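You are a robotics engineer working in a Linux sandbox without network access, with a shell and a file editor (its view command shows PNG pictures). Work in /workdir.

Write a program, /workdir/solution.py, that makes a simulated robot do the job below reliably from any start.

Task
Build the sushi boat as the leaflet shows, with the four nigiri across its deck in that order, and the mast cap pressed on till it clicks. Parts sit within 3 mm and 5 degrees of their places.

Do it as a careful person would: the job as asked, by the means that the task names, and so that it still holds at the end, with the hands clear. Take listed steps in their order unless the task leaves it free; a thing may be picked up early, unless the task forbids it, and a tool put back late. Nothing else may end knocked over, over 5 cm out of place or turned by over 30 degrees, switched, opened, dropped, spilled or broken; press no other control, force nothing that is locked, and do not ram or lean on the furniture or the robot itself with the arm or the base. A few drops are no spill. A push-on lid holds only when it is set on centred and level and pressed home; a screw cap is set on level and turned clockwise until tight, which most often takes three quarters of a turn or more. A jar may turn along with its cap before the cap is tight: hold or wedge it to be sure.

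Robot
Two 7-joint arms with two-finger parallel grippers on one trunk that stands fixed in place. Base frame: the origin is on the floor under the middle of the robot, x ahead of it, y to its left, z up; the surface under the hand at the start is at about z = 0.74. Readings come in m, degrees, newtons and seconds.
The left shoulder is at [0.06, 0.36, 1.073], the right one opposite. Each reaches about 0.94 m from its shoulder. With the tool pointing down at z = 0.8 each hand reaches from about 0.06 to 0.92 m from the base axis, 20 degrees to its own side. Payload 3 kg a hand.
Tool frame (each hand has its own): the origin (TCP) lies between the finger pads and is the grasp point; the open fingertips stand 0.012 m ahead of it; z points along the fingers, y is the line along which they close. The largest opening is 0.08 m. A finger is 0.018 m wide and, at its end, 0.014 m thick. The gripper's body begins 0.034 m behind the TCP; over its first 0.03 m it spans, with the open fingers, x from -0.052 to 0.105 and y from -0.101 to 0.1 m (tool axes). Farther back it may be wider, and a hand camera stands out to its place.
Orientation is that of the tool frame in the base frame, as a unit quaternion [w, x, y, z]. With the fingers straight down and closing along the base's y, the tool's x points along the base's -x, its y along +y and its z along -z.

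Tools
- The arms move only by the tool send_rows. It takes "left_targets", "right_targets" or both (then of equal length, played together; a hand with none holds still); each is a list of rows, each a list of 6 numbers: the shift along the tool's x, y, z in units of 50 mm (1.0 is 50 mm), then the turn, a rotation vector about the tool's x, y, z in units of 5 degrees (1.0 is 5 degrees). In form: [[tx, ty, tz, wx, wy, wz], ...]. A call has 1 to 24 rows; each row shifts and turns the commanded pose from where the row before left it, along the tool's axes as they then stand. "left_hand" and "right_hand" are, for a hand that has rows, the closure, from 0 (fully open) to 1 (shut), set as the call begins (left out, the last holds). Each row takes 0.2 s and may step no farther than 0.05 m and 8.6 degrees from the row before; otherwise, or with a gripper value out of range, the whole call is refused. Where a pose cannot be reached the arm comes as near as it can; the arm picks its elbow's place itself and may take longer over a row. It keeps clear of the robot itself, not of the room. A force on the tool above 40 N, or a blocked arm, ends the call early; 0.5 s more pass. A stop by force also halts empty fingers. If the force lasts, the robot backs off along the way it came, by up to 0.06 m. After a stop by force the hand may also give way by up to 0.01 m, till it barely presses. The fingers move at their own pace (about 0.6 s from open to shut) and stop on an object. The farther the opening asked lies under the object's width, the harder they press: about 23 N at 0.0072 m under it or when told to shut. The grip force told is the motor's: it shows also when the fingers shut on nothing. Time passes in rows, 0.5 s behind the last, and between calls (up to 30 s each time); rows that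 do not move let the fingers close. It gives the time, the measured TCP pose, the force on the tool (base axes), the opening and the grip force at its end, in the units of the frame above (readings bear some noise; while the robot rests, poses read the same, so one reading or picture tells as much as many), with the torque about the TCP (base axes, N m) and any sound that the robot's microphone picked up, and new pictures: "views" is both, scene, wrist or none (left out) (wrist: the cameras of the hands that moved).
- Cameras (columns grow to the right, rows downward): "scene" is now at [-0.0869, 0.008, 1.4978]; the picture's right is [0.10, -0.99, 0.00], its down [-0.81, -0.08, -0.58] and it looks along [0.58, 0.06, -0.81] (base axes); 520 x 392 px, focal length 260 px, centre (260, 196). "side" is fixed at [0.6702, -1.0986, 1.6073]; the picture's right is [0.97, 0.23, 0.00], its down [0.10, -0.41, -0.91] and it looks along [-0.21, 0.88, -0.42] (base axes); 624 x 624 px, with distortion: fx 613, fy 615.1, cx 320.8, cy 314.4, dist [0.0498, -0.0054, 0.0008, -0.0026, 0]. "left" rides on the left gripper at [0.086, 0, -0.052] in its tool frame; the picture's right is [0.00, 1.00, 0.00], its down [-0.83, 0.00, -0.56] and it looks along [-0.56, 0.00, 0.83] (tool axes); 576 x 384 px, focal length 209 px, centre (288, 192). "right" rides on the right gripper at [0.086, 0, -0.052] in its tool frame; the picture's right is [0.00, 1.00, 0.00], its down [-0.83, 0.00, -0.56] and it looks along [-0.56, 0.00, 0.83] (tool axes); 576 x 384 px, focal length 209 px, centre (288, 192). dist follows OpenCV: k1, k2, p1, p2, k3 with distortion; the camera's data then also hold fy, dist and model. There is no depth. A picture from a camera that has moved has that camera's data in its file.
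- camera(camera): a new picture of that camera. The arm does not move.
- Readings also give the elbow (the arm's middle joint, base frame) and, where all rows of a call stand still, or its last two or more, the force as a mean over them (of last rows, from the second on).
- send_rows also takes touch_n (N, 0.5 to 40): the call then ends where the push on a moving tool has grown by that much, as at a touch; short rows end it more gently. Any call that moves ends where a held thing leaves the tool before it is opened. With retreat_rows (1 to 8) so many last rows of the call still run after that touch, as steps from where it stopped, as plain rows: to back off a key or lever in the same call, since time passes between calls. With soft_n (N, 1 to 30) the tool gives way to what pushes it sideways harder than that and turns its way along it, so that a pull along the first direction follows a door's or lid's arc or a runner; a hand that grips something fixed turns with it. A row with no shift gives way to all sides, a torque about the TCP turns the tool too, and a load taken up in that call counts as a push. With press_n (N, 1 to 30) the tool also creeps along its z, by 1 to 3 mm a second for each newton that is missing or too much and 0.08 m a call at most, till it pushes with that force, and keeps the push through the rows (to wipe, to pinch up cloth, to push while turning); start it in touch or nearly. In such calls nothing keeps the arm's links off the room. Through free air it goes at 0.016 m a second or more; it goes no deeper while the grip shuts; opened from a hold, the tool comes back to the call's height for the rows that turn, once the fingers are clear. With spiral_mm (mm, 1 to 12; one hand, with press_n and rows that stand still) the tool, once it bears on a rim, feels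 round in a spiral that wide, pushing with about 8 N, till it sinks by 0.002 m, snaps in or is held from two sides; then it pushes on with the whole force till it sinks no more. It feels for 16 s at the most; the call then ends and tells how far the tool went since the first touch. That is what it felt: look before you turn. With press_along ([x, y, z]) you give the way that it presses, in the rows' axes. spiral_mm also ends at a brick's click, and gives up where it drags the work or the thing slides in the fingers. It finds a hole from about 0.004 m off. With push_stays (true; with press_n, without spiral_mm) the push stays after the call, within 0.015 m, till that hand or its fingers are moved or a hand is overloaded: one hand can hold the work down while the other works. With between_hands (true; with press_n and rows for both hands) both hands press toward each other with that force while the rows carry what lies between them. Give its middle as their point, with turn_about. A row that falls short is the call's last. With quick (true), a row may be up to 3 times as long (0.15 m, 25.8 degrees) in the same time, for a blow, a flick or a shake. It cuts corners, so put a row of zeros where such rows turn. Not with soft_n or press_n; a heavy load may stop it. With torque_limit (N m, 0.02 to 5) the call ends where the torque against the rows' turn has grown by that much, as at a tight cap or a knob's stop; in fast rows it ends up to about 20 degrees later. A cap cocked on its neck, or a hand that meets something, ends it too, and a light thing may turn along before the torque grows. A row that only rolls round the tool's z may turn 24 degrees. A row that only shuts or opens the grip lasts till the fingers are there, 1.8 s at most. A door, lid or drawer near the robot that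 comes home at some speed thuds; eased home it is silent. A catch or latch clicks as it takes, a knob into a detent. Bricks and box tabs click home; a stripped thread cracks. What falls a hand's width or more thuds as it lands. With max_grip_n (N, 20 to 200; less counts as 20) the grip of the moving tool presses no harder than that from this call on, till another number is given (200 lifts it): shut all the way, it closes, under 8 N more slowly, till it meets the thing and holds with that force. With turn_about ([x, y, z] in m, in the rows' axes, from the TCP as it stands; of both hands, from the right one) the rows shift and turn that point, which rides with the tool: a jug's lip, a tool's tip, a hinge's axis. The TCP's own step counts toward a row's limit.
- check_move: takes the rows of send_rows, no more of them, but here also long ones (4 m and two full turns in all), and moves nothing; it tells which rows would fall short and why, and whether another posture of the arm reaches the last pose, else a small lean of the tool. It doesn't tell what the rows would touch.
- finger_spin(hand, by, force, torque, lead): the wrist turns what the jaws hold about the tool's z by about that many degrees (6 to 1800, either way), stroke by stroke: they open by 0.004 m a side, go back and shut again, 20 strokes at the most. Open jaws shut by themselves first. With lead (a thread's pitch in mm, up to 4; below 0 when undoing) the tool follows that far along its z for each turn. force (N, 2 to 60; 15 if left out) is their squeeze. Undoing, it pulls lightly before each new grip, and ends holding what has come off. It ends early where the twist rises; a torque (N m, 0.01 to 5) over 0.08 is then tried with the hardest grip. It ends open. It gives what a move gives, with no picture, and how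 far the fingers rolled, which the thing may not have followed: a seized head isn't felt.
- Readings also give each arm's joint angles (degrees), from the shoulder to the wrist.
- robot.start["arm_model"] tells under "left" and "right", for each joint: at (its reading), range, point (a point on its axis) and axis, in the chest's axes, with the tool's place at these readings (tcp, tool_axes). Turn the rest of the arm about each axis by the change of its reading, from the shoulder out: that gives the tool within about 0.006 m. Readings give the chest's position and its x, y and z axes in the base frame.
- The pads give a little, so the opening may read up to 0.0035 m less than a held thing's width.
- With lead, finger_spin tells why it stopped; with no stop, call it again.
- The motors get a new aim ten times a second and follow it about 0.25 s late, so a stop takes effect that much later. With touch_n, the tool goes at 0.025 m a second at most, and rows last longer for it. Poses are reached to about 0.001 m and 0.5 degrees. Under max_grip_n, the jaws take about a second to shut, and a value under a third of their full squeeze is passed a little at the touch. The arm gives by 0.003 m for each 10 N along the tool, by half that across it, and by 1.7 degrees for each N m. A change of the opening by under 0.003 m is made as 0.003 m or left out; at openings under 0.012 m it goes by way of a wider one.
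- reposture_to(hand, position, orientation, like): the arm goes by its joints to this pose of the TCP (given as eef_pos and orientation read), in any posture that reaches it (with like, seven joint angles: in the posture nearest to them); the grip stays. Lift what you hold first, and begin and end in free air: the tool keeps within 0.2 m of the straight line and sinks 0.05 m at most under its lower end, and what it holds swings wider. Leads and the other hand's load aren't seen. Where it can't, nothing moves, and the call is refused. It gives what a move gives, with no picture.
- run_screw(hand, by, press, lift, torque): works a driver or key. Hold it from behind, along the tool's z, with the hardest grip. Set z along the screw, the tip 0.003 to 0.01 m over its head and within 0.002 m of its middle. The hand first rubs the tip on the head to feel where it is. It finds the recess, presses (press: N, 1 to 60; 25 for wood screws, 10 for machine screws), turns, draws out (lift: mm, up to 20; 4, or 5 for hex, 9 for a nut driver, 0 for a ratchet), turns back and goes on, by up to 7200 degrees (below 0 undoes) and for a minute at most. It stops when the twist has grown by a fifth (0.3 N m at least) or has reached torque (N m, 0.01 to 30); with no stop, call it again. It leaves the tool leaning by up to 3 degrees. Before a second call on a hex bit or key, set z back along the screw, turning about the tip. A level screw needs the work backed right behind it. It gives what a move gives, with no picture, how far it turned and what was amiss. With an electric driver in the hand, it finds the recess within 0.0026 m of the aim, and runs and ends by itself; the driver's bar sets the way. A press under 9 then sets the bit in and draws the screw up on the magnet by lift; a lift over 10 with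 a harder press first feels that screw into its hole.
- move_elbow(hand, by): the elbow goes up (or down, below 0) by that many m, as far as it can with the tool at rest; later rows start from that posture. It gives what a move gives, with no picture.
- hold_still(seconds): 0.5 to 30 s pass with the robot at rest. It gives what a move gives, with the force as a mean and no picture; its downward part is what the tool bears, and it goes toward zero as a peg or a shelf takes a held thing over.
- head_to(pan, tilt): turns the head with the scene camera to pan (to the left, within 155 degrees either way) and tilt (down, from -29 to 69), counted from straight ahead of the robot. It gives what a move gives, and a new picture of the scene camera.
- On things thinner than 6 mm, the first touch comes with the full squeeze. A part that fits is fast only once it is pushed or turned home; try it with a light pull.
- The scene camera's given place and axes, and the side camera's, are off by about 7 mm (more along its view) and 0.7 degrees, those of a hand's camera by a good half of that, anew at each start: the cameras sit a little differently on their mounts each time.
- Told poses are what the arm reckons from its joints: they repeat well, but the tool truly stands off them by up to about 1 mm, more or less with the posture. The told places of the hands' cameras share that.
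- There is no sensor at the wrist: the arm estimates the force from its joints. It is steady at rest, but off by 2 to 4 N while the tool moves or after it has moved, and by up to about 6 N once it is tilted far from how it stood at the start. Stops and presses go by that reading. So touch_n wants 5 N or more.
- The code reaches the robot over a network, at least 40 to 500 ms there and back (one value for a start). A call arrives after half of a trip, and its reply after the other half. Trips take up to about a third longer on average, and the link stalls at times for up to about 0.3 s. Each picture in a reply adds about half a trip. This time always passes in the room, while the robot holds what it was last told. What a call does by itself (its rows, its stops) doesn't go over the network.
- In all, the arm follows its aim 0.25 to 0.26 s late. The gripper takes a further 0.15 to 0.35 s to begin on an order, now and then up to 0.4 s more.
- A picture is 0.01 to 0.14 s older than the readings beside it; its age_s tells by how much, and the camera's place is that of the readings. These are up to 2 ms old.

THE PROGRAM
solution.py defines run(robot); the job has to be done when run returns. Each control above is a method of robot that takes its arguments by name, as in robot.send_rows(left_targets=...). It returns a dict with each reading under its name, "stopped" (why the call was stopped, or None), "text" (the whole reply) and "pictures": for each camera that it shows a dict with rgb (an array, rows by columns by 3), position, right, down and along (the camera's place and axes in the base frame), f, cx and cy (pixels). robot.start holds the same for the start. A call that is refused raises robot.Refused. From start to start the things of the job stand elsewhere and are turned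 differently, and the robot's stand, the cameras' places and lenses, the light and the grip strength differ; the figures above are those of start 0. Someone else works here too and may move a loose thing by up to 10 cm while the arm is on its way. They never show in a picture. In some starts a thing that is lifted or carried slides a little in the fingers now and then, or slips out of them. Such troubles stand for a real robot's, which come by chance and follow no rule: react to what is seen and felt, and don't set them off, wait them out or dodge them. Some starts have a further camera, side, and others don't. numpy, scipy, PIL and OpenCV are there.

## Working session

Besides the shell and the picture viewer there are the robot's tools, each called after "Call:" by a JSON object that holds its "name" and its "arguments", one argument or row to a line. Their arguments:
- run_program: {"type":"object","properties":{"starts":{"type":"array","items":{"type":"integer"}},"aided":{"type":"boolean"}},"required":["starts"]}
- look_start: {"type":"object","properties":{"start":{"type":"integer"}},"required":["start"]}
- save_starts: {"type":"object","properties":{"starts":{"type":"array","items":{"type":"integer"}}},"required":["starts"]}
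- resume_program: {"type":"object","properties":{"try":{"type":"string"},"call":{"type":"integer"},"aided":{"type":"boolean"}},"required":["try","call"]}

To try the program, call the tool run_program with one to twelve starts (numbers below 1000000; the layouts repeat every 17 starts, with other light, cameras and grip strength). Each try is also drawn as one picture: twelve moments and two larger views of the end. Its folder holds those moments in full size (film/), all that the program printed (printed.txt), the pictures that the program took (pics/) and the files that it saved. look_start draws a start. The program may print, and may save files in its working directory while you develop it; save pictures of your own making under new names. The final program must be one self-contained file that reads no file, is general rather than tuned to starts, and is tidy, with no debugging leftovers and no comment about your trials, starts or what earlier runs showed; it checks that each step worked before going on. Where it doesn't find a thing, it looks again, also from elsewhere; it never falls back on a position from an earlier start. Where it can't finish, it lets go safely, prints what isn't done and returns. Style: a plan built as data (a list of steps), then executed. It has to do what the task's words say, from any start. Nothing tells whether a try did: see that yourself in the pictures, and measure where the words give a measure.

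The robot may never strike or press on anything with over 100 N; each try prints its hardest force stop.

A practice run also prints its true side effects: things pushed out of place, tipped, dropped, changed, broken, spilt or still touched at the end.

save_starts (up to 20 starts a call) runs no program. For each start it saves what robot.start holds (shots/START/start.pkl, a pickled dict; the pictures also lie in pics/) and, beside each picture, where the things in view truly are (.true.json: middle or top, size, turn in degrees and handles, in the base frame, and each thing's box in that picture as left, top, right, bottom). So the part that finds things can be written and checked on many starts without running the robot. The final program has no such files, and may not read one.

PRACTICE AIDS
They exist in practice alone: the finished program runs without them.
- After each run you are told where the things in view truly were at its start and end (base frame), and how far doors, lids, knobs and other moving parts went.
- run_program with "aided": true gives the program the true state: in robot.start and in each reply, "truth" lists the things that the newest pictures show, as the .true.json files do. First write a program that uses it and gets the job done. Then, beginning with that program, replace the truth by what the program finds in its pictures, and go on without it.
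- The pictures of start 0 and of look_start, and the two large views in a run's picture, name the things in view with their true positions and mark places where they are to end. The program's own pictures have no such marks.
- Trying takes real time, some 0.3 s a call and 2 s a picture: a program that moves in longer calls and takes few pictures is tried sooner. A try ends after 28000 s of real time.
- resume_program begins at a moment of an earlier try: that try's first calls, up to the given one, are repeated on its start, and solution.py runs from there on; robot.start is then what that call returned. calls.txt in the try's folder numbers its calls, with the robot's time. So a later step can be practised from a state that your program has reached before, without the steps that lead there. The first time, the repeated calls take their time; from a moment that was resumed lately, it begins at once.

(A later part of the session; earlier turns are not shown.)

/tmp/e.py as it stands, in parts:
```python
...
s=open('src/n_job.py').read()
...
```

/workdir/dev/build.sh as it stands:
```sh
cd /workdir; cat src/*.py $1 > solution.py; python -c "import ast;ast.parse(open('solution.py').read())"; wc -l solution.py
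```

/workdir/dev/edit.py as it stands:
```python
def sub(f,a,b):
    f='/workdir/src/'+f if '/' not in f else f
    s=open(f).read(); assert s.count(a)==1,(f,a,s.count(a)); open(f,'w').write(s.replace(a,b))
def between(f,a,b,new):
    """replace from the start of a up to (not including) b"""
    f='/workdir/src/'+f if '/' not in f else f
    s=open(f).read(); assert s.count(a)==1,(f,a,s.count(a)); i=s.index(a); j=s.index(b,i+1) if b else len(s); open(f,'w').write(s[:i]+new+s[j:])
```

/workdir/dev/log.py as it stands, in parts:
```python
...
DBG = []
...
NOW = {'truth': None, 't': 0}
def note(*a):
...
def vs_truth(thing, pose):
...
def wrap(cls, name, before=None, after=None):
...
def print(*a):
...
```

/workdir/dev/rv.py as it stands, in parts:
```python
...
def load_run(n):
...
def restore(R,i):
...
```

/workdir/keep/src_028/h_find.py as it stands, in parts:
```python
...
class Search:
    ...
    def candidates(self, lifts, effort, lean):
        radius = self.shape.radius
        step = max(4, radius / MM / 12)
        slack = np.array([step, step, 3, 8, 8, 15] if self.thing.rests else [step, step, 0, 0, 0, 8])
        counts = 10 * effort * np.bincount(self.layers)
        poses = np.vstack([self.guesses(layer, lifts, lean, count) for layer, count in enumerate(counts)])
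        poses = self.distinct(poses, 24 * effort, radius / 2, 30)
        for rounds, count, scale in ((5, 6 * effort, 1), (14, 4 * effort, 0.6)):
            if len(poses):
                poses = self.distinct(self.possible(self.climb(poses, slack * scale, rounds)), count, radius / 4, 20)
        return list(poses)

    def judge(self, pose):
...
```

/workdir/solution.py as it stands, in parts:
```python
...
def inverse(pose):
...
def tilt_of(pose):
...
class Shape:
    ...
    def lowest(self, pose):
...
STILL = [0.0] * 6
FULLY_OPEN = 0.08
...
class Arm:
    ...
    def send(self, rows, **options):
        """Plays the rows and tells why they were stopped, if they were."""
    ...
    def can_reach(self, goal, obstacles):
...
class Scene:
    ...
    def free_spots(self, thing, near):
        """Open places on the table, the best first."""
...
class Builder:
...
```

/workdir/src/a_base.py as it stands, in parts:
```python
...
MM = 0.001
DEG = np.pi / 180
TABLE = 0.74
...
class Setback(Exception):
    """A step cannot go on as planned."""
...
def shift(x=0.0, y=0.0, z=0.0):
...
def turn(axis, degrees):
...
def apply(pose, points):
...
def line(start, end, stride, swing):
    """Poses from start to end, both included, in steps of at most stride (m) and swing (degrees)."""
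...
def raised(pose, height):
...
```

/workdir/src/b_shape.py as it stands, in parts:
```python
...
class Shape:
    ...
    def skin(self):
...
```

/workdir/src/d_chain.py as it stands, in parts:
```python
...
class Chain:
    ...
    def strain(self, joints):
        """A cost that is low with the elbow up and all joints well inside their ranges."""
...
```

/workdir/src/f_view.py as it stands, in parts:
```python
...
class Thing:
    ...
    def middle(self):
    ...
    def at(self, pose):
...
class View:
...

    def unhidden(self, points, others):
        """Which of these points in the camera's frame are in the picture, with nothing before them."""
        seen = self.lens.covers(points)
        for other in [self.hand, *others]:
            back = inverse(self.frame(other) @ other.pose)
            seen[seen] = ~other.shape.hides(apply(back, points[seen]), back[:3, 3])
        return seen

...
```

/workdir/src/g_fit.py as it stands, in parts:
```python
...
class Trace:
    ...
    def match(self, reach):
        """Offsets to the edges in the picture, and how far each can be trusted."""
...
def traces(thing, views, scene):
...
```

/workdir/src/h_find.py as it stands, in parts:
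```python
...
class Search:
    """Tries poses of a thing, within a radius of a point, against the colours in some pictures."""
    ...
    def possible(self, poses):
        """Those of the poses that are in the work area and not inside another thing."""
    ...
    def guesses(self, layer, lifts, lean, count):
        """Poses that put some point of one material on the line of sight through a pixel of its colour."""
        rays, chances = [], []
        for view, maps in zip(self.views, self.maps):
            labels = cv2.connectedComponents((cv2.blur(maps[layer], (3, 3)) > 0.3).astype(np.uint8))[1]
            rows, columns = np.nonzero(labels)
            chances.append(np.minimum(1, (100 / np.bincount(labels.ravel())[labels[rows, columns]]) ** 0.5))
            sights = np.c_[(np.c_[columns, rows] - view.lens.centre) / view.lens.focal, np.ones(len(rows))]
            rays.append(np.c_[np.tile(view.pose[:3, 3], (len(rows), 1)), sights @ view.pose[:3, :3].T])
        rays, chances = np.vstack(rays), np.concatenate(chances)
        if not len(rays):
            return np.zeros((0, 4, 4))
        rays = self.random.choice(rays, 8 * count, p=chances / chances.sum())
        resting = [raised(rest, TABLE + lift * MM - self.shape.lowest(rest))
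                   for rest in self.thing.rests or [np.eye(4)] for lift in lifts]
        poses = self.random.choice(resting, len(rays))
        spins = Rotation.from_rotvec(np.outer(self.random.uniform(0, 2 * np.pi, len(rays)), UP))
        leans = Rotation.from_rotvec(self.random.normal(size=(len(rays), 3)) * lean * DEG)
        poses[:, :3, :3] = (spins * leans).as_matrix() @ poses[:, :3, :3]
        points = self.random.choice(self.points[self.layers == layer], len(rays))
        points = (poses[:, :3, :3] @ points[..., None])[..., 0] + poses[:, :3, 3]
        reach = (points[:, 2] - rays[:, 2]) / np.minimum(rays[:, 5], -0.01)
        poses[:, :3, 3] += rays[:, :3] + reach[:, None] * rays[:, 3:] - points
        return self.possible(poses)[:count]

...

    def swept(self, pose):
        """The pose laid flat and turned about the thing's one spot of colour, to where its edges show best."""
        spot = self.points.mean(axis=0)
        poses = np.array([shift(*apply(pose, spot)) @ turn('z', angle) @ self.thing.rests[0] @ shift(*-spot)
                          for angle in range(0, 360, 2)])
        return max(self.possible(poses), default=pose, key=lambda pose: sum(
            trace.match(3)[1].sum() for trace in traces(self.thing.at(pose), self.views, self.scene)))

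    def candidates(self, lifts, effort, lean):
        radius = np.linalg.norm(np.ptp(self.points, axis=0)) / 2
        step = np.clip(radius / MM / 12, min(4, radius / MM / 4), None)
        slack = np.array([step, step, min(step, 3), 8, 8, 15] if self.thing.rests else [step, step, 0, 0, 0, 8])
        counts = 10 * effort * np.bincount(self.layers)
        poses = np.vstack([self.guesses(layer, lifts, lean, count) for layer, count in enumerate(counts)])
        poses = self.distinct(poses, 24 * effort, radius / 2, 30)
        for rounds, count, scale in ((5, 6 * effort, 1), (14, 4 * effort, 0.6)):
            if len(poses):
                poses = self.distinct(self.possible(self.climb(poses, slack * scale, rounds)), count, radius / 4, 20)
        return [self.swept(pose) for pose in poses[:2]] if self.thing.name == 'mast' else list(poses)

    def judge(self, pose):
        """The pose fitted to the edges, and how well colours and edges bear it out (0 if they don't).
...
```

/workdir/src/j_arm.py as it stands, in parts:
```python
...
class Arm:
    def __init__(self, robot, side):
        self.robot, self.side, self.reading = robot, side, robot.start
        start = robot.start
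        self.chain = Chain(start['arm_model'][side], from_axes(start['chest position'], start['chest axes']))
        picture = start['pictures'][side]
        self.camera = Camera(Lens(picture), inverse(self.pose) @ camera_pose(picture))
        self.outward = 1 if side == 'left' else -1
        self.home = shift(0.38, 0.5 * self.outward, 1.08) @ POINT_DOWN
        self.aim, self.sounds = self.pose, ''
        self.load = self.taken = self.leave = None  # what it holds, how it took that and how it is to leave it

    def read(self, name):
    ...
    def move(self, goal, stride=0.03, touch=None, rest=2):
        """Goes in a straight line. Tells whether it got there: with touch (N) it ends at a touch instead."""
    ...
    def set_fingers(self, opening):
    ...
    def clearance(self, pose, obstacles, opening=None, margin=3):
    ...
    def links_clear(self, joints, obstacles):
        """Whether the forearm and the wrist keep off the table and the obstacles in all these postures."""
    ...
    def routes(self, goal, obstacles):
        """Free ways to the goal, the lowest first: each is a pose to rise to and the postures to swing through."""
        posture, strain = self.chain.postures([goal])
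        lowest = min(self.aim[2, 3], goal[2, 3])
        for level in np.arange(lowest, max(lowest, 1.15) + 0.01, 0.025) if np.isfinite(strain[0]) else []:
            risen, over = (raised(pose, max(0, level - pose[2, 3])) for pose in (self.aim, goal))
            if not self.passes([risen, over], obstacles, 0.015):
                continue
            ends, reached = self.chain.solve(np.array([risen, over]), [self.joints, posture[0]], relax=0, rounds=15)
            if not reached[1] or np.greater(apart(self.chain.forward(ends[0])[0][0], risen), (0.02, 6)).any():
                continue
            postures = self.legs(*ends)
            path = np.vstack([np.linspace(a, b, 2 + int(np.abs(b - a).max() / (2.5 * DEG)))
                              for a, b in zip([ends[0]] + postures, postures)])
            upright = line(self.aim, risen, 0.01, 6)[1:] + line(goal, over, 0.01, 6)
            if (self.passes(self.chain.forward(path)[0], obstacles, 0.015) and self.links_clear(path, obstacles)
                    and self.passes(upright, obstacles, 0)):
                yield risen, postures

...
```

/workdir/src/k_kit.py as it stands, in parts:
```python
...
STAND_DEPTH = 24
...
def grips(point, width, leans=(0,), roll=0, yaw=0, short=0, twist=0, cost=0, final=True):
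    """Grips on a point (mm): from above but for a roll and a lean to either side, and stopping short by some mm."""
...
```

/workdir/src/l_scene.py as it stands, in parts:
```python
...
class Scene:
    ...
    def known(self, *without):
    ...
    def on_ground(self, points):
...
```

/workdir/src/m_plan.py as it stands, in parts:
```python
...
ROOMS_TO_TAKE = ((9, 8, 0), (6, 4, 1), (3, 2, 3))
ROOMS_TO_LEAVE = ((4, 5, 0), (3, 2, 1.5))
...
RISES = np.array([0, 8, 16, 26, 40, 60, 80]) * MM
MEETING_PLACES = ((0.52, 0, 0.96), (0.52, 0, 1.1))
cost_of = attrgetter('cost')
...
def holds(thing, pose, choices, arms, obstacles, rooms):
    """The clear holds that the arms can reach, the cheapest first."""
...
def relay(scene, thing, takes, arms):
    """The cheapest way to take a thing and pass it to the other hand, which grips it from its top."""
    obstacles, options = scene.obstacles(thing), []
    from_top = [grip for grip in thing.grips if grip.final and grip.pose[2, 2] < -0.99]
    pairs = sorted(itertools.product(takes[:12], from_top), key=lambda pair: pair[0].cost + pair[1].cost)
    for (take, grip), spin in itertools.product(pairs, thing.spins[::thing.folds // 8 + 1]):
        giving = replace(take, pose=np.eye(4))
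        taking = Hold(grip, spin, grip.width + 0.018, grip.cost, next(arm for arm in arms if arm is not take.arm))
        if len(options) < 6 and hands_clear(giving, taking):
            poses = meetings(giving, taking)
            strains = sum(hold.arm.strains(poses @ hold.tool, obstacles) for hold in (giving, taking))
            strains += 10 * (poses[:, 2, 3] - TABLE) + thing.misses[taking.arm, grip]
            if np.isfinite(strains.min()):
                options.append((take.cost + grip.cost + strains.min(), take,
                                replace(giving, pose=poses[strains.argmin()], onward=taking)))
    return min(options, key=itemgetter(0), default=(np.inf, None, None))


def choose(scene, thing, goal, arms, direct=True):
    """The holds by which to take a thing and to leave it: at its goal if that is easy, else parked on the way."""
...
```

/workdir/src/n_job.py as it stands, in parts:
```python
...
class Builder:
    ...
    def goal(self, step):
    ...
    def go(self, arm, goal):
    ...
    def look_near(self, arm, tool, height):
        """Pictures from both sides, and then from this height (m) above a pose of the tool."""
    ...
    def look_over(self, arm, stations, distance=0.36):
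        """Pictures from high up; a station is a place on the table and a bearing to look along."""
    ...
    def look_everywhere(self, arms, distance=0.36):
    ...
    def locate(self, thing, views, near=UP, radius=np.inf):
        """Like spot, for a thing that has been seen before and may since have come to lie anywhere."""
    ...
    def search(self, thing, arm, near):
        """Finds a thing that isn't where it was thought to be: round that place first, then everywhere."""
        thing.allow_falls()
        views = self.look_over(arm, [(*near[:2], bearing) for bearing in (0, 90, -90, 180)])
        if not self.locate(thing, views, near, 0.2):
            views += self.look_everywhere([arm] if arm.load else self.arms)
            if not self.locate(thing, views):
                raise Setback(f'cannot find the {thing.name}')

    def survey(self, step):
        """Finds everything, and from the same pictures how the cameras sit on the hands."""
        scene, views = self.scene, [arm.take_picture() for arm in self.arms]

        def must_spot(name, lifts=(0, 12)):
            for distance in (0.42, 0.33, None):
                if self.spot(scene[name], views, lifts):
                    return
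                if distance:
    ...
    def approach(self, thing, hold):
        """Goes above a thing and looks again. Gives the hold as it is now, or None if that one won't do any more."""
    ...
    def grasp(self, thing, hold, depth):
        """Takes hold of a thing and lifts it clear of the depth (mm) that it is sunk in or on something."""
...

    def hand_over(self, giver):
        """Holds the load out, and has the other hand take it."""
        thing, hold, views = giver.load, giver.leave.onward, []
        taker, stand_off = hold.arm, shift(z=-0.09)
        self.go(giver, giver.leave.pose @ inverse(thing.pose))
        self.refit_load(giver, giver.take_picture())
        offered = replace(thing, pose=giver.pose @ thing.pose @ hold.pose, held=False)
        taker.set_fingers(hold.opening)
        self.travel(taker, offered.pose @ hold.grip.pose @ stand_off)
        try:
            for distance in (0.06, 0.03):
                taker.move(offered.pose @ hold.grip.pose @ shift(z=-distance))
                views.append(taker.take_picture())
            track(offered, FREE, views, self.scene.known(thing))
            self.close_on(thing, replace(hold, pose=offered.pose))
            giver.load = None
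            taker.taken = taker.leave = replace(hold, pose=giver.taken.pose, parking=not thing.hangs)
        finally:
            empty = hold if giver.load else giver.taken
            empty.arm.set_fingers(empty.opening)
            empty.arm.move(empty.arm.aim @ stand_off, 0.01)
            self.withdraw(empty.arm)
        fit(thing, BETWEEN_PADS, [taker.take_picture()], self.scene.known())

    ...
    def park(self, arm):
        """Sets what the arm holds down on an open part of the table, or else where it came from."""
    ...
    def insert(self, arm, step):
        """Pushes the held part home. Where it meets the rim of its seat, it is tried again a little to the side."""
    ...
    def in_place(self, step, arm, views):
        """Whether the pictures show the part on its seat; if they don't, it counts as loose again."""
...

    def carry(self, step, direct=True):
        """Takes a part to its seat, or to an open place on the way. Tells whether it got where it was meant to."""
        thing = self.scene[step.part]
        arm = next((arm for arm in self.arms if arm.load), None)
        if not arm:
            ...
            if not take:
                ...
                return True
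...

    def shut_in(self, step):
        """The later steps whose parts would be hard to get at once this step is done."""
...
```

```bash
cd /workdir && for s in 1 3; do echo == $s; egrep "DEV|HAND|handed|offered|spot .* [0-9]+ views|PARK|REFUSED" runs/034_start$s/log.txt | egrep -v " 3 views|1[0-9] views ratio[0-9.]* sup[0-9.]* moved0" | cut -c1-150; done; awk '$1>880 && $1<935' runs/034_start3/log.txt | cut -c1-170
```

```text
== 1
 237.1 DEV DROP railing 0.04
 275.5  #27 spot railing 4 views ratio0.96 sup0.66 moved38 err[0.1 1.0 -0.2] yaw-0.0 tilt90/90
 317.0 HAND OVER railing right call 152
 339.8   offered err[1.8 2.1 1.0] yaw-1.0 tilt70/69
 356.0   handed ('railing', '[0.7 -0.2 2.7 -0.1 -2.9 0.2]', 'err[0.4 1.1 -0.2] yaw-4.7 tilt73/69')
 356.0 PARK railing
 589.5 DEV DROP cabin 0.02
 629.0  #56 spot cabin 4 views ratio0.76 sup0.61 moved240 
 692.7 HAND OVER cabin right call 351
 715.5   offered err[-0.3 1.0 0.0] yaw-4.0 tilt90/90
 733.4   handed ('cabin', '[0.3 -0.2 -0.4 -0.1 0.4 -0.0]', 'err[0.4 1.5 -0.1] yaw-39.0 tilt90/90')
 733.4 PARK cabin
 881.9 REFUSED reposture_to it found no way there; nothing moved
 884.5 REFUSED reposture_to it found no way there; nothing moved
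 889.2 DEV DROP roof 0.09
 934.2  #75 spot roof 4 views ratio1.05 sup0.67 moved187 err[-0.2 0.1 0.4] yaw0.2 tilt139/138
 973.1 HAND OVER roof left call 497
 996.1   offered err[-0.6 -0.3 -0.1] yaw0.6 tilt90/90
1013.4   handed ('roof', '[-0.2 0.0 0.7 -0.1 -0.8 0.1]', 'err[-0.2 0.1 -0.1] yaw-0.3 tilt90/90')
1013.4 PARK roof
1161.6 DEV no drop tuna
1508.0 DEV DROP mast 0
1546.2  #136 spot mast 4 views ratio0.66 sup0.43 moved168 err[0.3 0.4 -0.7] yaw1.8 tilt88/88
1584.4 PARK mast
1739.0 DEV DROP sail 0
1777.5  #154 spot sail 4 views ratio0.91 sup0.73 moved233 err[0.5 0.8 0.3] yaw0.1 tilt90/90
1824.4 HAND OVER sail left call 972
1843.0   offered err[-0.1 -0.0 0.1] yaw-0.1 tilt45/45
1857.9   handed ('sail', '[0.2 0.0 0.1 0.1 -0.1 0.5]', 'err[-0.3 0.6 0.3] yaw0.4 tilt45/45')
== 3
 237.6 DEV DROP railing 0.04
 278.6  #27 spot railing 4 views ratio1.07 sup0.61 moved181 err[-0.2 -0.2 0.4] yaw0.3 tilt90/90
 319.2 HAND OVER railing left call 143
 344.2   offered err[-1.5 1.4 -0.4] yaw-0.2 tilt69/69
 360.7   handed ('railing', '[0.7 0.3 -2.0 0.1 -1.6 -0.3]', 'err[-0.9 0.1 -0.2] yaw2.5 tilt71/69')
 360.7 PARK railing
 596.2 DEV DROP cabin 0.02
 635.6  #56 spot cabin 4 views ratio0.77 sup0.48 moved24 err[-1.1 -4.7 4.2] yaw-2.4 tilt18/153
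 706.4 HAND OVER cabin left call 330
 732.1   offered err[0.0 -0.2 -0.1] yaw0.0 tilt75/75
 748.9   handed ('cabin', '[-0.1 0.3 0.6 0.1 1.0 0.0]', 'err[0.0 -0.5 0.5] yaw1.1 tilt76/75')
 748.9 PARK cabin
 902.6 REFUSED reposture_to it found no way there; nothing moved
 904.5 REFUSED reposture_to it found no way there; nothing moved
1001.5 DEV no drop tuna
1361.3 DEV DROP mast 0
1400.8  #127 spot mast 4 views NOT FOUND
1492.7  #129 spot mast 16 views NOT FOUND
1667.5 DEV DROP sail 0
1708.7  #145 spot sail 4 views ratio0.89 sup0.67 moved244 err[-0.3 0.3 -0.3] yaw-0.1 tilt90/90
1747.0 HAND OVER sail right call 832
1751.0 HAND OVER sail right call 833
1754.8 HAND OVER sail right call 834
1758.5 HAND OVER sail right call 835
1762.2 HAND OVER sail right call 836
1765.8 HAND OVER sail right call 837
1769.4 HAND OVER sail right call 838
1772.9 HAND OVER sail right call 839
1776.4 HAND OVER sail right call 840
1776.4 HAND OVER sail right call 840
1776.4 HAND OVER sail right call 840
1776.4 HAND OVER sail right call 840
1776.4 HAND OVER sail right call 840
1776.4 PARK sail
 885.2   shows True v122 0.78 col0.284
 895.9  #74 roof held 0.70 err[0.1 0.0 0.1] yaw-0.0 tilt0/0
 895.9   gap53.6 force26.3 in hand [0.2 0.1 -0.2 0.0 -0.0 0.0]
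 902.6 REFUSED reposture_to it found no way there; nothing moved
 904.5 REFUSED reposture_to it found no way there; nothing moved
 909.0   stop: stopped in row 3 (left hand): the force on the tool passed i heard None F [1.4 -1.6 1.6]
 909.0 PRINT Setback: stopped in row 3 (left hand): the force on the tool passed its limit at 40 N (the readings are from after the stop); the commanded pose is now the m
 909.0 RECOVER
 911.5 INSERT roof call 433
 929.1  #75 roof held 0.73 err[0.1 0.1 -0.5] yaw0.5 tilt0/0
 929.1  #76 hull  0.89>0.89  [0.2 -0.1 0.1 0.0 -0.0 -0.0] err[-0.7 0.8 0.1] yaw0.4 tilt0/0
```

```bash
cd /workdir && export OMP_NUM_THREADS=1 OPENBLAS_NUM_THREADS=1 && cat dev/q8.py && awk '$1>1355 && $1<1600' runs/034_start3/log.txt | cut -c1-150 && python dev/q8.py 34_3 127 && python - <<'EOF'
exec(open('/workdir/dev/rv.py').read().split("if __name__")[0])
R=load_run('34_3'); r,S,V=restore(R,127)
print(r['views'],r['args'],[t for t in R['views'][r['views'][0]]['truth'] if 'mast' in t['name']])
ims=[np.ascontiguousarray((255*(v.rgb[::-1,::-1,::-1]/255.)**.8).astype('u1')) for v in V]
cv2.imwrite('/workdir/v/d.png',np.vstack([np.hstack(ims[:2]),np.hstack(ims[2:4])]))
EOF
```

```text
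"""replay a recorded spot: q8.py RUN_START rec"""
exec(open('/workdir/dev/rv.py').read().split("if __name__")[0])
src=open('/workdir/dev/log.py').read(); NOW={}; exec(src[src.index('def vec'):src.index('class Spy')])
R=load_run(sys.argv[1]); ims=[]
for a in sys.argv[2:]:
    r,S,V=restore(R,int(a)); t=S[r['name']]; NOW['truth']=R['views'][r['views'][-1]]['truth']; DBG.clear(); t0=time.time()
    near=t.middle if t.pose is not None else UP
    S.built=[x for x in S.known() if x.name not in('hull','slate','leaflet','stand') and not x.held and x.pose[2,3]>.775 and abs(apply(inverse(S['hull'].pose),x.middle)[1])<.07]; m,o=S.as_built(t); p=find(m,V,o,(0,12,52) if t.rests else [0],near,.2 if t.pose is not None and len(V)<5 else np.inf)
    print(a,t.name,'NONE' if p is None else vs_truth(t,p),'%.0fs'%(time.time()-t0))
    for _,q,tot,most,sup in sorted(DBG,key=lambda d:-d[2]*d[4]**2)[:5]: print('   ',vs_truth(t,q),'%.2f/%.2f %.2f'%(tot,most,sup))
    if p is not None: t.pose=p
    ims+=[draw([v],[t] if t.pose is not None else [],None,1,1.35,S.known()) for v in V[-2:]]
cv2.imwrite('/workdir/v/d.png',np.vstack([np.hstack(ims[i:i+2]) for i in range(0,len(ims),2)]))
1361.3 DEV DROP mast 0
1365.8 PRINT Setback: practice drop of mast
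1365.8 RECOVER
1373.8 SEARCH mast
1400.8  #126 mast  0.13>0.16 REJECTED [0.7 0.7 -0.0 0.0 0.0 -0.3] err[94.6 -4.8 75.3] yaw1.3 tilt0/81
1400.8  #127 spot mast 4 views NOT FOUND
1492.7  #128 mast  0.12>0.12 REJECTED [0.2 -0.0 0.0 0.0 0.0 -1.4] err[94.1 -5.5 75.4] yaw0.2 tilt0/81
1492.7  #129 spot mast 16 views NOT FOUND
1492.7 PRINT Setback: cannot find the mast
1492.7 RECOVER
1492.7 APPROACH mast right cost0.2 w8 open26 lean15 [0.0 0.0 158.0] call 731
1541.9  #130 mast  0.16>0.16 REJECTED [-0.2 -0.1 -0.1 0.0 0.0 0.6] err[93.7 -5.6 75.3] yaw2.2 tilt0/81
1541.9  #131 spot mast 3 views ratio1.11 sup0.50 moved121 err[-0.4 -0.7 -0.1] yaw-4.8 tilt82/81
1541.9 PRINT moved: mast 121 at 1541.9
1541.9   shows True v214 0.53 col0.248
1541.9 APPROACH mast right cost7.0 w8 open26 lean7 [4.3 0.0 111.2] call 739
1564.9  #132 spot mast 3 views ratio1.18 sup0.66 moved0 err[-0.2 -0.8 -0.3] yaw-8.1 tilt81/81
1564.9   shows True v217 0.64 col0.209
1564.9 GRASP mast
1571.2   shows True v218 0.55 col0.152
1581.1  #133 mast held 0.61 err[0.4 0.1 -0.7] yaw-7.9 tilt81/81
1581.1   gap7.2 force26.2 in hand [0.1 0.2 0.2 -0.0 0.0 -0.0]
1581.1 INSERT mast call 755
1591.7  #134 mast held 0.60 err[-0.0 -0.4 0.5] yaw-0.5 tilt0/0
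1595.3  #135 mast held 0.57 err[-0.1 -0.8 0.6] yaw-0.5 tilt0/0
1595.3  #136 hull  0.81>0.70  [0.2 -0.4 -0.0 -0.0 -0.0 -0.3] err[0.0 0.1 -0.0] yaw0.2 tilt0/0
1598.8  #137 mast held 0.59 err[-0.4 0.1 0.8] yaw0.1 tilt0/0
1598.8  #138 hull  0.73>0.72  [0.0 0.1 -0.0 -0.0 -0.0 0.0] err[0.1 0.2 -0.0] yaw0.2 tilt0/0
1598.8   lined up [0.0 0.3 -0.2 -0.0 -0.1 -0.0] err[-0.4 0.2 0.8] yaw0.1 tilt0/0
127 mast NONE 8s
    err[147.0 -173.0 41.9] yaw37.1 tilt91/81 0.03/0.25 0.05
    err[141.6 -188.7 42.4] yaw-41.5 tilt88/81 0.11/0.16 0.03
    err[49.2 16.1 -9.5] yaw17.8 tilt88/81 0.00/0.00 0.06
    err[6.0 -144.7 146.5] yaw-35.4 tilt92/81 -0.09/0.35 0.08
    err[-2.6 -172.9 131.7] yaw-1.0 tilt85/81 -0.09/0.33 0.10
[196, 197, 198, 199] ((0, 12, 52), array([ 0.37, -0.23,  0.83]), 0.2) [{'name': 'boat mast', 'centre': [0.431, -0.23, 0.759], 'size': [0.018, 0.018, 0.181], 'yaw': 89.0, 'tilt': 81, 'foot_top_z': [0.737, 0.782]}, {'name': 'mast cap', 'centre': [0.705, -0.161, 0.749], 'size': [0.019, 0.019, 0.027], 'yaw': 54.0, 'tilt': 85, 'foot_top_z': [0.739, 0.76]}]
```

View /workdir/v/d.png

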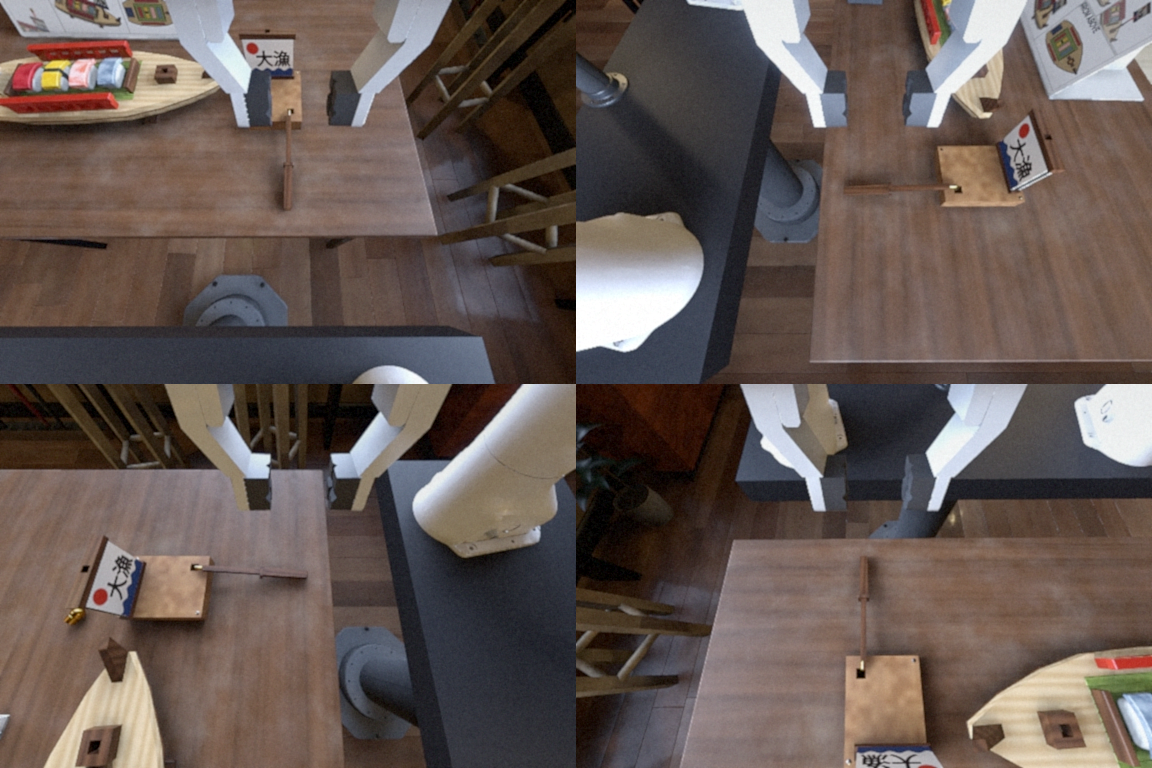

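```bash
cd /workdir && export OMP_NUM_THREADS=1 OPENBLAS_NUM_THREADS=1 && cat > /tmp/e3.py <<'EOF'
exec(open('dev/edit.py').read())
between('h_find.py','''    def swept(self''','''        return max(self.possible(poses), default=pose''','''    def swept(self, pose):
        """The pose turned about the colour at the thing's tip, with its foot on the table, to where its edges show."""
        tip = self.points.mean(axis=0)
        place = apply(pose, tip)
        tilt = np.arccos(np.clip((place[2] - TABLE - 6 * MM) / tip[2], -1, 1)) / DEG
        poses = np.array([shift(*place) @ turn('z', angle) @ turn('y', tilt) @ shift(*-tip) for angle in range(0, 360, 2)])
''')
sub('h_find.py','''for pose in poses[:2]] if''','''for pose in poses[:4]] if''')
sub('j_arm.py','''        for level in np.arange(lowest, max(lowest, 1.15) + 0.01, 0.025) if np.isfinite(strain[0]) else []:
''','''        if not (np.isfinite(strain[0]) and self.links_clear(posture, obstacles)):
            return
        for level in np.arange(lowest, max(lowest, 1.15) + 0.01, 0.025):
''')
sub('j_arm.py','''        self.aim, self.sounds = self.pose, ''
''','''        self.aim, self.sounds, self.stalls = self.pose, '', 0
''')
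sub('m_plan.py','''            strains += 10 * (poses[:, 2, 3] - TABLE) + thing.misses[taking.arm, grip]
''','''            strains += [10 * (pose[2, 3] - TABLE) if thing.shape.clearance(pose, obstacles) > 0.025 else np.inf
                        for pose in poses]
''')
sub('m_plan.py','''MEETING_PLACES =''','''FINGERTIP = grips((0, 0, 12), 0, (0, 20, 40))
MEETING_PLACES =''')
open('src/m_plan.py','a').write('''

def way_out(scene, thing, arms):
    """For a thing that lies too near others to be gripped: a fingertip hold on its top, and a pull that frees it."""
    obstacles, points = scene.obstacles(thing), apply(thing.pose, thing.shape.skin.points)
    top = min(points[points[:, 2] > points[:, 2].max() - 2 * MM], key=lambda point: np.linalg.norm(point - thing.middle))
    tips = holds(replace(thing, folds=12), shift(*top), FINGERTIP, arms, obstacles, ROOMS_TO_LEAVE)
    for distance, angle in itertools.product((0.03, 0.06, 0.09), np.arange(12) * 30 * DEG):
        way = line(np.eye(4), shift(distance * np.cos(angle), distance * np.sin(angle)), 0.01, 6)[1:]
        tip = next((tip for tip in tips if all(tip.arm.clearance(pull @ tip.tool, obstacles, 0) > 0 for pull in way)), None)
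        if (tip and all(thing.shape.clearance(raised(pull @ thing.pose, 4 * MM), obstacles) > 0 for pull in way)
                and scene.on_ground(apply(way[-1], thing.middle[None]))[0]
                and holds(thing, way[-1] @ thing.pose, thing.grips, arms, obstacles, ROOMS_TO_TAKE[:1])):
            return tip, way[-1]
    raise Setback(f'found no way to grip the {thing.name}')
''')
between('n_job.py','''        views = self.look_over(arm, [(*near[:2], bearing)''','''    def survey(self''','''        stations = [(*near[:2], bearing) for bearing in (0, 90, -90, 180)]
        views = self.look_over(arm, stations)
        if self.locate(thing, views, near, 0.2) or self.locate(thing, self.look_over(arm, stations, 0.24), near, 0.2):
            return
        if not self.locate(thing, views + self.look_everywhere([arm] if arm.load else self.arms)):
            raise Setback(f'cannot find the {thing.name}')

''')
sub('n_job.py','''    def hand_over(self''','''    def pull_out(self, thing):
        """Draws a thing out into the open with the shut fingers on its top."""
        tip, pull = way_out(self.scene, thing, self.arms)
        arm = tip.arm
        arm.set_fingers(0)
        self.go(arm, raised(tip.tool, 0.025))
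        arm.move(raised(tip.tool, -(1.5 if thing.soft else 6) * MM), 0.002, touch=10)
        arm.move(pull @ arm.aim, 0.004)
        thing.pose = pull @ thing.pose
        arm.move(raised(arm.aim, 0.04), 0.01)
        self.search(thing, arm, thing.middle)

    def hand_over(self''')
between('n_job.py','''    def carry(self''','''    def shut_in(self''','''    def pick_up(self, step, take, leave):
        """Takes hold of a part, unless a close look shows that it needs another grip or is in its place already."""
        thing, arm = self.scene[step.part], take.arm
        thing.misses[arm, take.grip] += 1
        hold = self.approach(thing, take)
        seated = np.linalg.norm((thing.pose - self.goal(step))[:3, 3]) < 0.012
        if not (seated and self.in_place(step, arm, self.look_near(arm, arm.aim, 0))) and hold:
            arm.leave, arm.stalls = leave, 0
            self.grasp(thing, hold, step.depth if seated else STAND_DEPTH * thing.stands)
            thing.misses[arm, take.grip] -= 1

    def carry(self, step, direct=True):
        """Takes a part to its seat, or to an open place on the way. Tells whether it got where it was meant to."""
        thing = self.scene[step.part]
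        if not thing.held:
            for remedy in (lambda: self.search(thing, self.arms[int(thing.middle[1] < 0)], thing.middle),
                           lambda: self.pull_out(thing), lambda: None):
                _, take, leave = choose(self.scene, thing, self.goal(step), self.arms, direct)
                if take:
                    break
                remedy()
            if take:
                self.pick_up(step, take, leave)
            if not thing.held:
                return thing in self.scene.built
        arm = next(arm for arm in self.arms if arm.load)
        arm.stalls += 1
        if arm.leave.parking or arm.stalls > 3:
            self.park(arm)
            return not direct
        if arm.leave.onward:
            self.hand_over(arm)
            return False
        self.insert(arm, step)
        return self.in_place(step, arm, self.look_near(arm, arm.aim, 0.01))

''')
EOF
python /tmp/e3.py; python dev/q8.py 34_3 127 | head -3; python dev/q8.py 34_1 136 | head -3
```

```text
127 mast NONE 13s
    err[194.2 61.0 -9.5] yaw-4.7 tilt88/81 0.04/0.04 0.17
    err[186.3 63.1 -9.6] yaw-4.8 tilt88/81 0.05/0.05 0.09
136 mast err[0.3 0.4 -0.7] yaw-0.9 tilt88/88 7s
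    err[0.3 0.4 -0.7] yaw-0.9 tilt88/88 0.68/1.02 0.43
    err[0.3 0.4 -0.7] yaw0.3 tilt88/88 0.67/1.02 0.42
```

```bash
cd /workdir && export OMP_NUM_THREADS=1 OPENBLAS_NUM_THREADS=1 && cat > /tmp/e4.py <<'EOF'
exec(open('dev/edit.py').read())
between('h_find.py','''    def swept(self''','''    def candidates(self''','''    def along_lines(self, lifts):
        """For a rod with the table's colour: poses along straight lines in the pictures, where most edges show."""
        poses, length = [], self.shape.high[2]
        for view, lift in itertools.product(self.views, lifts):
            lines = cv2.createLineSegmentDetector().detect(cv2.cvtColor(view.rgb, cv2.COLOR_RGB2GRAY))[0]
            rays = view.rays(np.reshape([] if lines is None else lines, (-1, 2)))
            ends = rays[:, :3] + rays[:, 3:] * ((TABLE + (lift + 9) * MM - rays[:, 2]) / rays[:, 5])[:, None]
            for start, end in [*zip(ends[::2], ends[1::2]), *zip(ends[1::2], ends[::2])]:
                if 0.2 < np.linalg.norm(end - start) / length < 1.1:
                    foot = shift(*start) @ turn('z', np.arctan2(*(end - start)[1::-1]) / DEG) @ self.thing.rests[0]
                    poses += [foot, foot @ shift(z=-0.45 * length)]
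        poses = self.possible(np.reshape(poses, (-1, 4, 4)))
        poses = poses[np.unique(np.round(poses[:, :3, 2:] / [0.04, 0.005]), axis=0, return_index=True)[1]]
        return sorted(poses, key=lambda pose: -sum(
            trace.match(4)[1].sum() for trace in traces(self.thing.at(pose), self.views[:6], self.scene)))[:8]

''')
sub('h_find.py','''        return [self.swept(pose) for pose in poses[:4]] if self.thing.name == 'mast' else list(poses)
''','''        return list(poses)
''')
sub('h_find.py','''            sights = np.c_[(np.c_[columns, rows] - view.lens.centre) / view.lens.focal, np.ones(len(rows))]
            rays.append(np.c_[np.tile(view.pose[:3, 3], (len(rows), 1)), sights @ view.pose[:3, :3].T])
''','''            rays.append(view.rays(np.c_[columns, rows]))
''')
sub('f_view.py','''    def unhidden(self''','''    def rays(self, pixels):
        """The lines of sight through these pixels: the eye and the direction of each."""
        sights = np.c_[(pixels - self.lens.centre) / self.lens.focal, np.ones(len(pixels))]
        return np.c_[np.tile(self.pose[:3, 3], (len(pixels), 1)), sights @ self.pose[:3, :3].T]

    def unhidden(self''')
EOF
cp -r src /tmp/src_before_lsd; python /tmp/e4.py; cat > /tmp/t.py <<'EOF'
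exec(open('/workdir/dev/rv.py').read().split("if __name__")[0])
src=open('/workdir/dev/log.py').read(); NOW={}; exec(src[src.index('def vec'):src.index('class Spy')])
for run,i in (('34_3',127),('34_3',129),('34_3',131),('34_1',136)):
    R=load_run(run); r,S,V=restore(R,i); t=S['mast']; NOW['truth']=[x for k in r['views'] for x in R['views'][k]['truth']]; t0=time.time()
    a=r['args']; s=Search(t,V,S.known(t),a[1],a[2]); P=s.along_lines([0]); print(run,i,len(V),'%.0fs'%(time.time()-t0))
    for p in P:
        DBG.clear(); q,m=s.judge(p); print('  ',vs_truth(t,p),'->',vs_truth(t,q),'%.2f/%.2f %.2f'%DBG[0][2:],'%.2f'%m)
EOF
python /tmp/t.py
```

```text
34_3 127 4 3s
   err[-20.4 1.2 -9.7] yaw-2.9 tilt88/81 -> err[-21.3 0.8 -2.3] yaw-2.3 tilt99/81 -0.84/1.05 0.21 -0.00
   err[-136.3 24.0 -9.7] yaw0.8 tilt88/81 -> err[-135.4 25.4 -23.3] yaw-11.5 tilt88/81 -0.79/0.99 0.20 -0.00
   err[-77.9 5.1 -9.7] yaw-2.9 tilt88/81 -> err[-79.7 3.3 -9.4] yaw-0.6 tilt88/81 -0.87/1.09 0.12 -0.00
   err[-32.8 3.6 -6.8] yaw0.8 tilt88/81 -> err[-26.6 0.2 -4.9] yaw22.5 tilt94/81 -0.84/1.05 0.17 -0.00
   err[-73.7 8.4 -9.7] yaw4.2 tilt88/81 -> err[-79.0 3.5 -9.4] yaw0.7 tilt88/81 -0.87/1.09 0.13 -0.00
   err[-135.7 172.7 -9.7] yaw0.8 tilt88/81 -> err[-131.4 170.6 -7.8] yaw43.5 tilt93/81 -0.89/1.12 0.11 -0.00
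   err[-136.0 91.3 -6.8] yaw0.8 tilt88/81 -> err[-131.2 89.9 -5.7] yaw11.2 tilt88/81 -0.90/1.12 0.15 -0.00
   err[-30.1 10.8 -9.7] yaw4.2 tilt88/81 -> err[-26.2 1.5 -5.4] yaw24.0 tilt94/81 -0.86/1.07 0.20 -0.00
34_3 129 16 37s
   err[335.2 506.8 -6.8] yaw1.5 tilt88/81 -> err[337.3 502.2 -9.5] yaw0.5 tilt88/81 -0.02/0.03 0.24 -0.00
   err[343.0 648.6 -6.8] yaw-0.6 tilt88/81 -> err[343.8 641.5 -10.3] yaw2.6 tilt88/81 -0.87/1.09 0.26 -0.00
   err[331.1 565.3 -6.8] yaw-0.7 tilt88/81 -> err[339.4 567.4 -9.1] yaw5.5 tilt88/81 -1.03/1.31 0.28 -0.00
   err[330.3 537.5 -6.8] yaw-0.7 tilt88/81 -> err[337.9 537.5 -9.8] yaw12.6 tilt91/81 0.00/0.00 0.33 0.00
   err[327.6 529.4 -6.8] yaw-1.3 tilt88/81 -> err[337.6 530.8 -9.7] yaw15.3 tilt92/81 0.00/0.00 0.30 0.00
   err[335.8 507.5 -6.8] yaw-1.7 tilt88/81 -> err[336.9 507.5 -9.8] yaw8.1 tilt92/81 0.00/0.00 0.34 0.00
   err[327.6 530.9 -9.7] yaw-1.3 tilt88/81 -> err[339.6 535.1 -19.0] yaw5.1 tilt89/81 0.00/0.00 0.32 0.00
   err[-59.9 -234.2 -6.8] yaw0.9 tilt88/81 -> err[-62.0 -244.2 -15.3] yaw3.5 tilt91/81 -1.46/1.96 0.20 -0.00
34_3 131 3 0s
   err[62.4 -9.5 -6.8] yaw0.8 tilt88/81 -> err[63.6 -12.0 -5.1] yaw-42.3 tilt94/81 -0.61/0.76 0.16 -0.00
   err[62.8 107.0 -6.8] yaw0.8 tilt88/81 -> err[74.4 87.5 -9.5] yaw-0.4 tilt88/81 -0.56/0.70 0.10 -0.00
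   err[-25.1 3.5 -6.8] yaw-0.3 tilt88/81 -> err[-24.1 0.6 -4.8] yaw1.9 tilt90/81 -0.46/0.58 0.23 -0.00
   err[-34.4 8.7 -9.7] yaw1.6 tilt88/81 -> err[-29.3 1.1 -6.3] yaw1.1 tilt90/81 -0.46/0.58 0.22 -0.00
   err[-30.8 4.6 -6.8] yaw0.7 tilt88/81 -> err[-24.1 1.0 -4.9] yaw7.5 tilt91/81 -0.46/0.58 0.23 -0.00
   err[62.5 25.6 -9.7] yaw0.8 tilt88/81 -> err[73.9 12.7 -9.6] yaw0.7 tilt88/81 -0.62/0.78 0.09 -0.00
   err[57.0 7.4 -9.7] yaw1.7 tilt88/81 -> err[59.1 0.6 -9.2] yaw3.8 tilt88/81 -0.56/0.70 0.31 -0.00
   err[-19.8 4.1 -6.8] yaw-1.4 tilt88/81 -> err[-18.4 0.3 -4.1] yaw-28.4 tilt87/81 -0.49/0.61 0.24 -0.00
34_1 136 4 3s
   err[-0.1 -0.3 2.2] yaw2.8 tilt88/88 -> err[0.3 0.4 -0.7] yaw0.8 tilt88/88 0.66/1.02 0.42 0.15
   err[-28.4 3.1 -0.7] yaw2.6 tilt88/88 -> err[-26.2 2.0 -0.4] yaw-1.9 tilt88/88 -0.88/1.10 0.26 -0.00
   err[4.1 -1.6 2.2] yaw2.3 tilt88/88 -> err[0.3 0.4 -0.8] yaw1.0 tilt88/88 0.66/1.02 0.43 0.16
   err[40.7 1.2 -0.7] yaw2.6 tilt88/88 -> err[37.2 0.1 -0.6] yaw-0.0 tilt88/88 -0.90/1.13 0.22 -0.00
   err[-74.9 1.0 -0.7] yaw2.6 tilt88/88 -> err[-78.6 1.5 -0.8] yaw2.0 tilt88/88 -0.85/1.08 0.18 -0.00
   err[19.5 0.9 2.2] yaw2.2 tilt88/88 -> err[0.3 0.4 -0.5] yaw1.0 tilt88/88 0.67/1.02 0.41 0.15
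   err[8.2 -0.3 -0.7] yaw2.6 tilt88/88 -> err[0.3 0.4 -0.6] yaw-0.7 tilt88/88 0.67/1.02 0.42 0.15
   err[-25.6 -2.7 -0.7] yaw2.3 tilt88/88 -> err[-26.3 1.0 -0.5] yaw-2.7 tilt88/88 -0.88/1.10 0.25 -0.00
```

```bash
cd /workdir && export OMP_NUM_THREADS=1 OPENBLAS_NUM_THREADS=1 && cp /tmp/src_before_lsd/*.py src/ && cat > dev/drop.py <<'EOF'


# ---- practice drops (development only)
DROPS = {'railing': ('x', 45, 0.02, 1), 'cabin': ('y', 0, 0.03, 1), 'roof': ('y', 0, 0.05, 1), 'tuna': ('y', 115, 0.02, 0), 'omelette': ('y', 0, 0.05, 1), 'mast': ('y', 25, 0.004, 0), 'sail': ('x', 30, 0.004, 0), 'cap': ('y', 0, 0.05, 1)}
_grasp = Builder.grasp
def _drop(b, thing, hold, depth):
    _grasp(b, thing, hold, depth)
    if thing.name not in DROPS:
        return
    axis, angle, height, near = DROPS.pop(thing.name); arm = hold.arm; obs = b.scene.obstacles(); hull = b.scene['hull'].pose
    spots = b.scene.free_spots(thing, arm.aim[:3, 3])[:3]; yaws = range(0, 360, 45)
    if near:
        half = {'railing': 0.028, 'cabin': 0.036, 'roof': 0.036, 'cap': 0.02}.get(thing.name, 0.03)
        spots = sorted((apply(hull, (x, s * (0.076 + half), 0))[:2] for s in (1, -1) for x in (0, 0.04, -0.04)), key=lambda p: p[0])
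        yaws = np.arctan2(hull[1, 0], hull[0, 0]) / DEG + np.array([0, 180])
    for spot in spots:
        for h in (0, 0.02, 0.04, 0.06, 0.09, 0.12):
            for yaw, sign in itertools.product(yaws, (1, -1)):
                p = turn('z', yaw) @ turn(axis, sign * angle); p = shift(*(np.r_[spot, 0] - apply(p, thing.shape.middle))) @ p
                if thing.name == 'cap': p = shift(*spot) @ turn('z', yaw) @ turn('y', tilt_of(hold.pose))
                p = raised(p, TABLE + height + h - thing.shape.lowest(p)); tool = p @ inverse(thing.pose)
                if arm.clearance(tool, obs, 0.08) > 0.01 and arm.can_reach(tool, obs):
                    b.go(arm, tool); note('DEV DROP', thing.name, h); arm.set_fingers(FULLY_OPEN); arm.send([STILL] * 5)
                    raise Setback('practice drop of ' + thing.name)
    note('DEV no drop', thing.name)
Builder.grasp = _drop
EOF
cat >> dev/log.py <<'EOF'
wrap(Builder, 'pull_out', lambda b, t: note('PULL OUT', t.name, 'call', NOW.get('call')))
EOF
cat dev/log.py dev/drop.py > /tmp/ld.py; bash dev/build.sh /tmp/ld.py; cp solution.py keep/dev_035.py
```

```text
2249 solution.py
```

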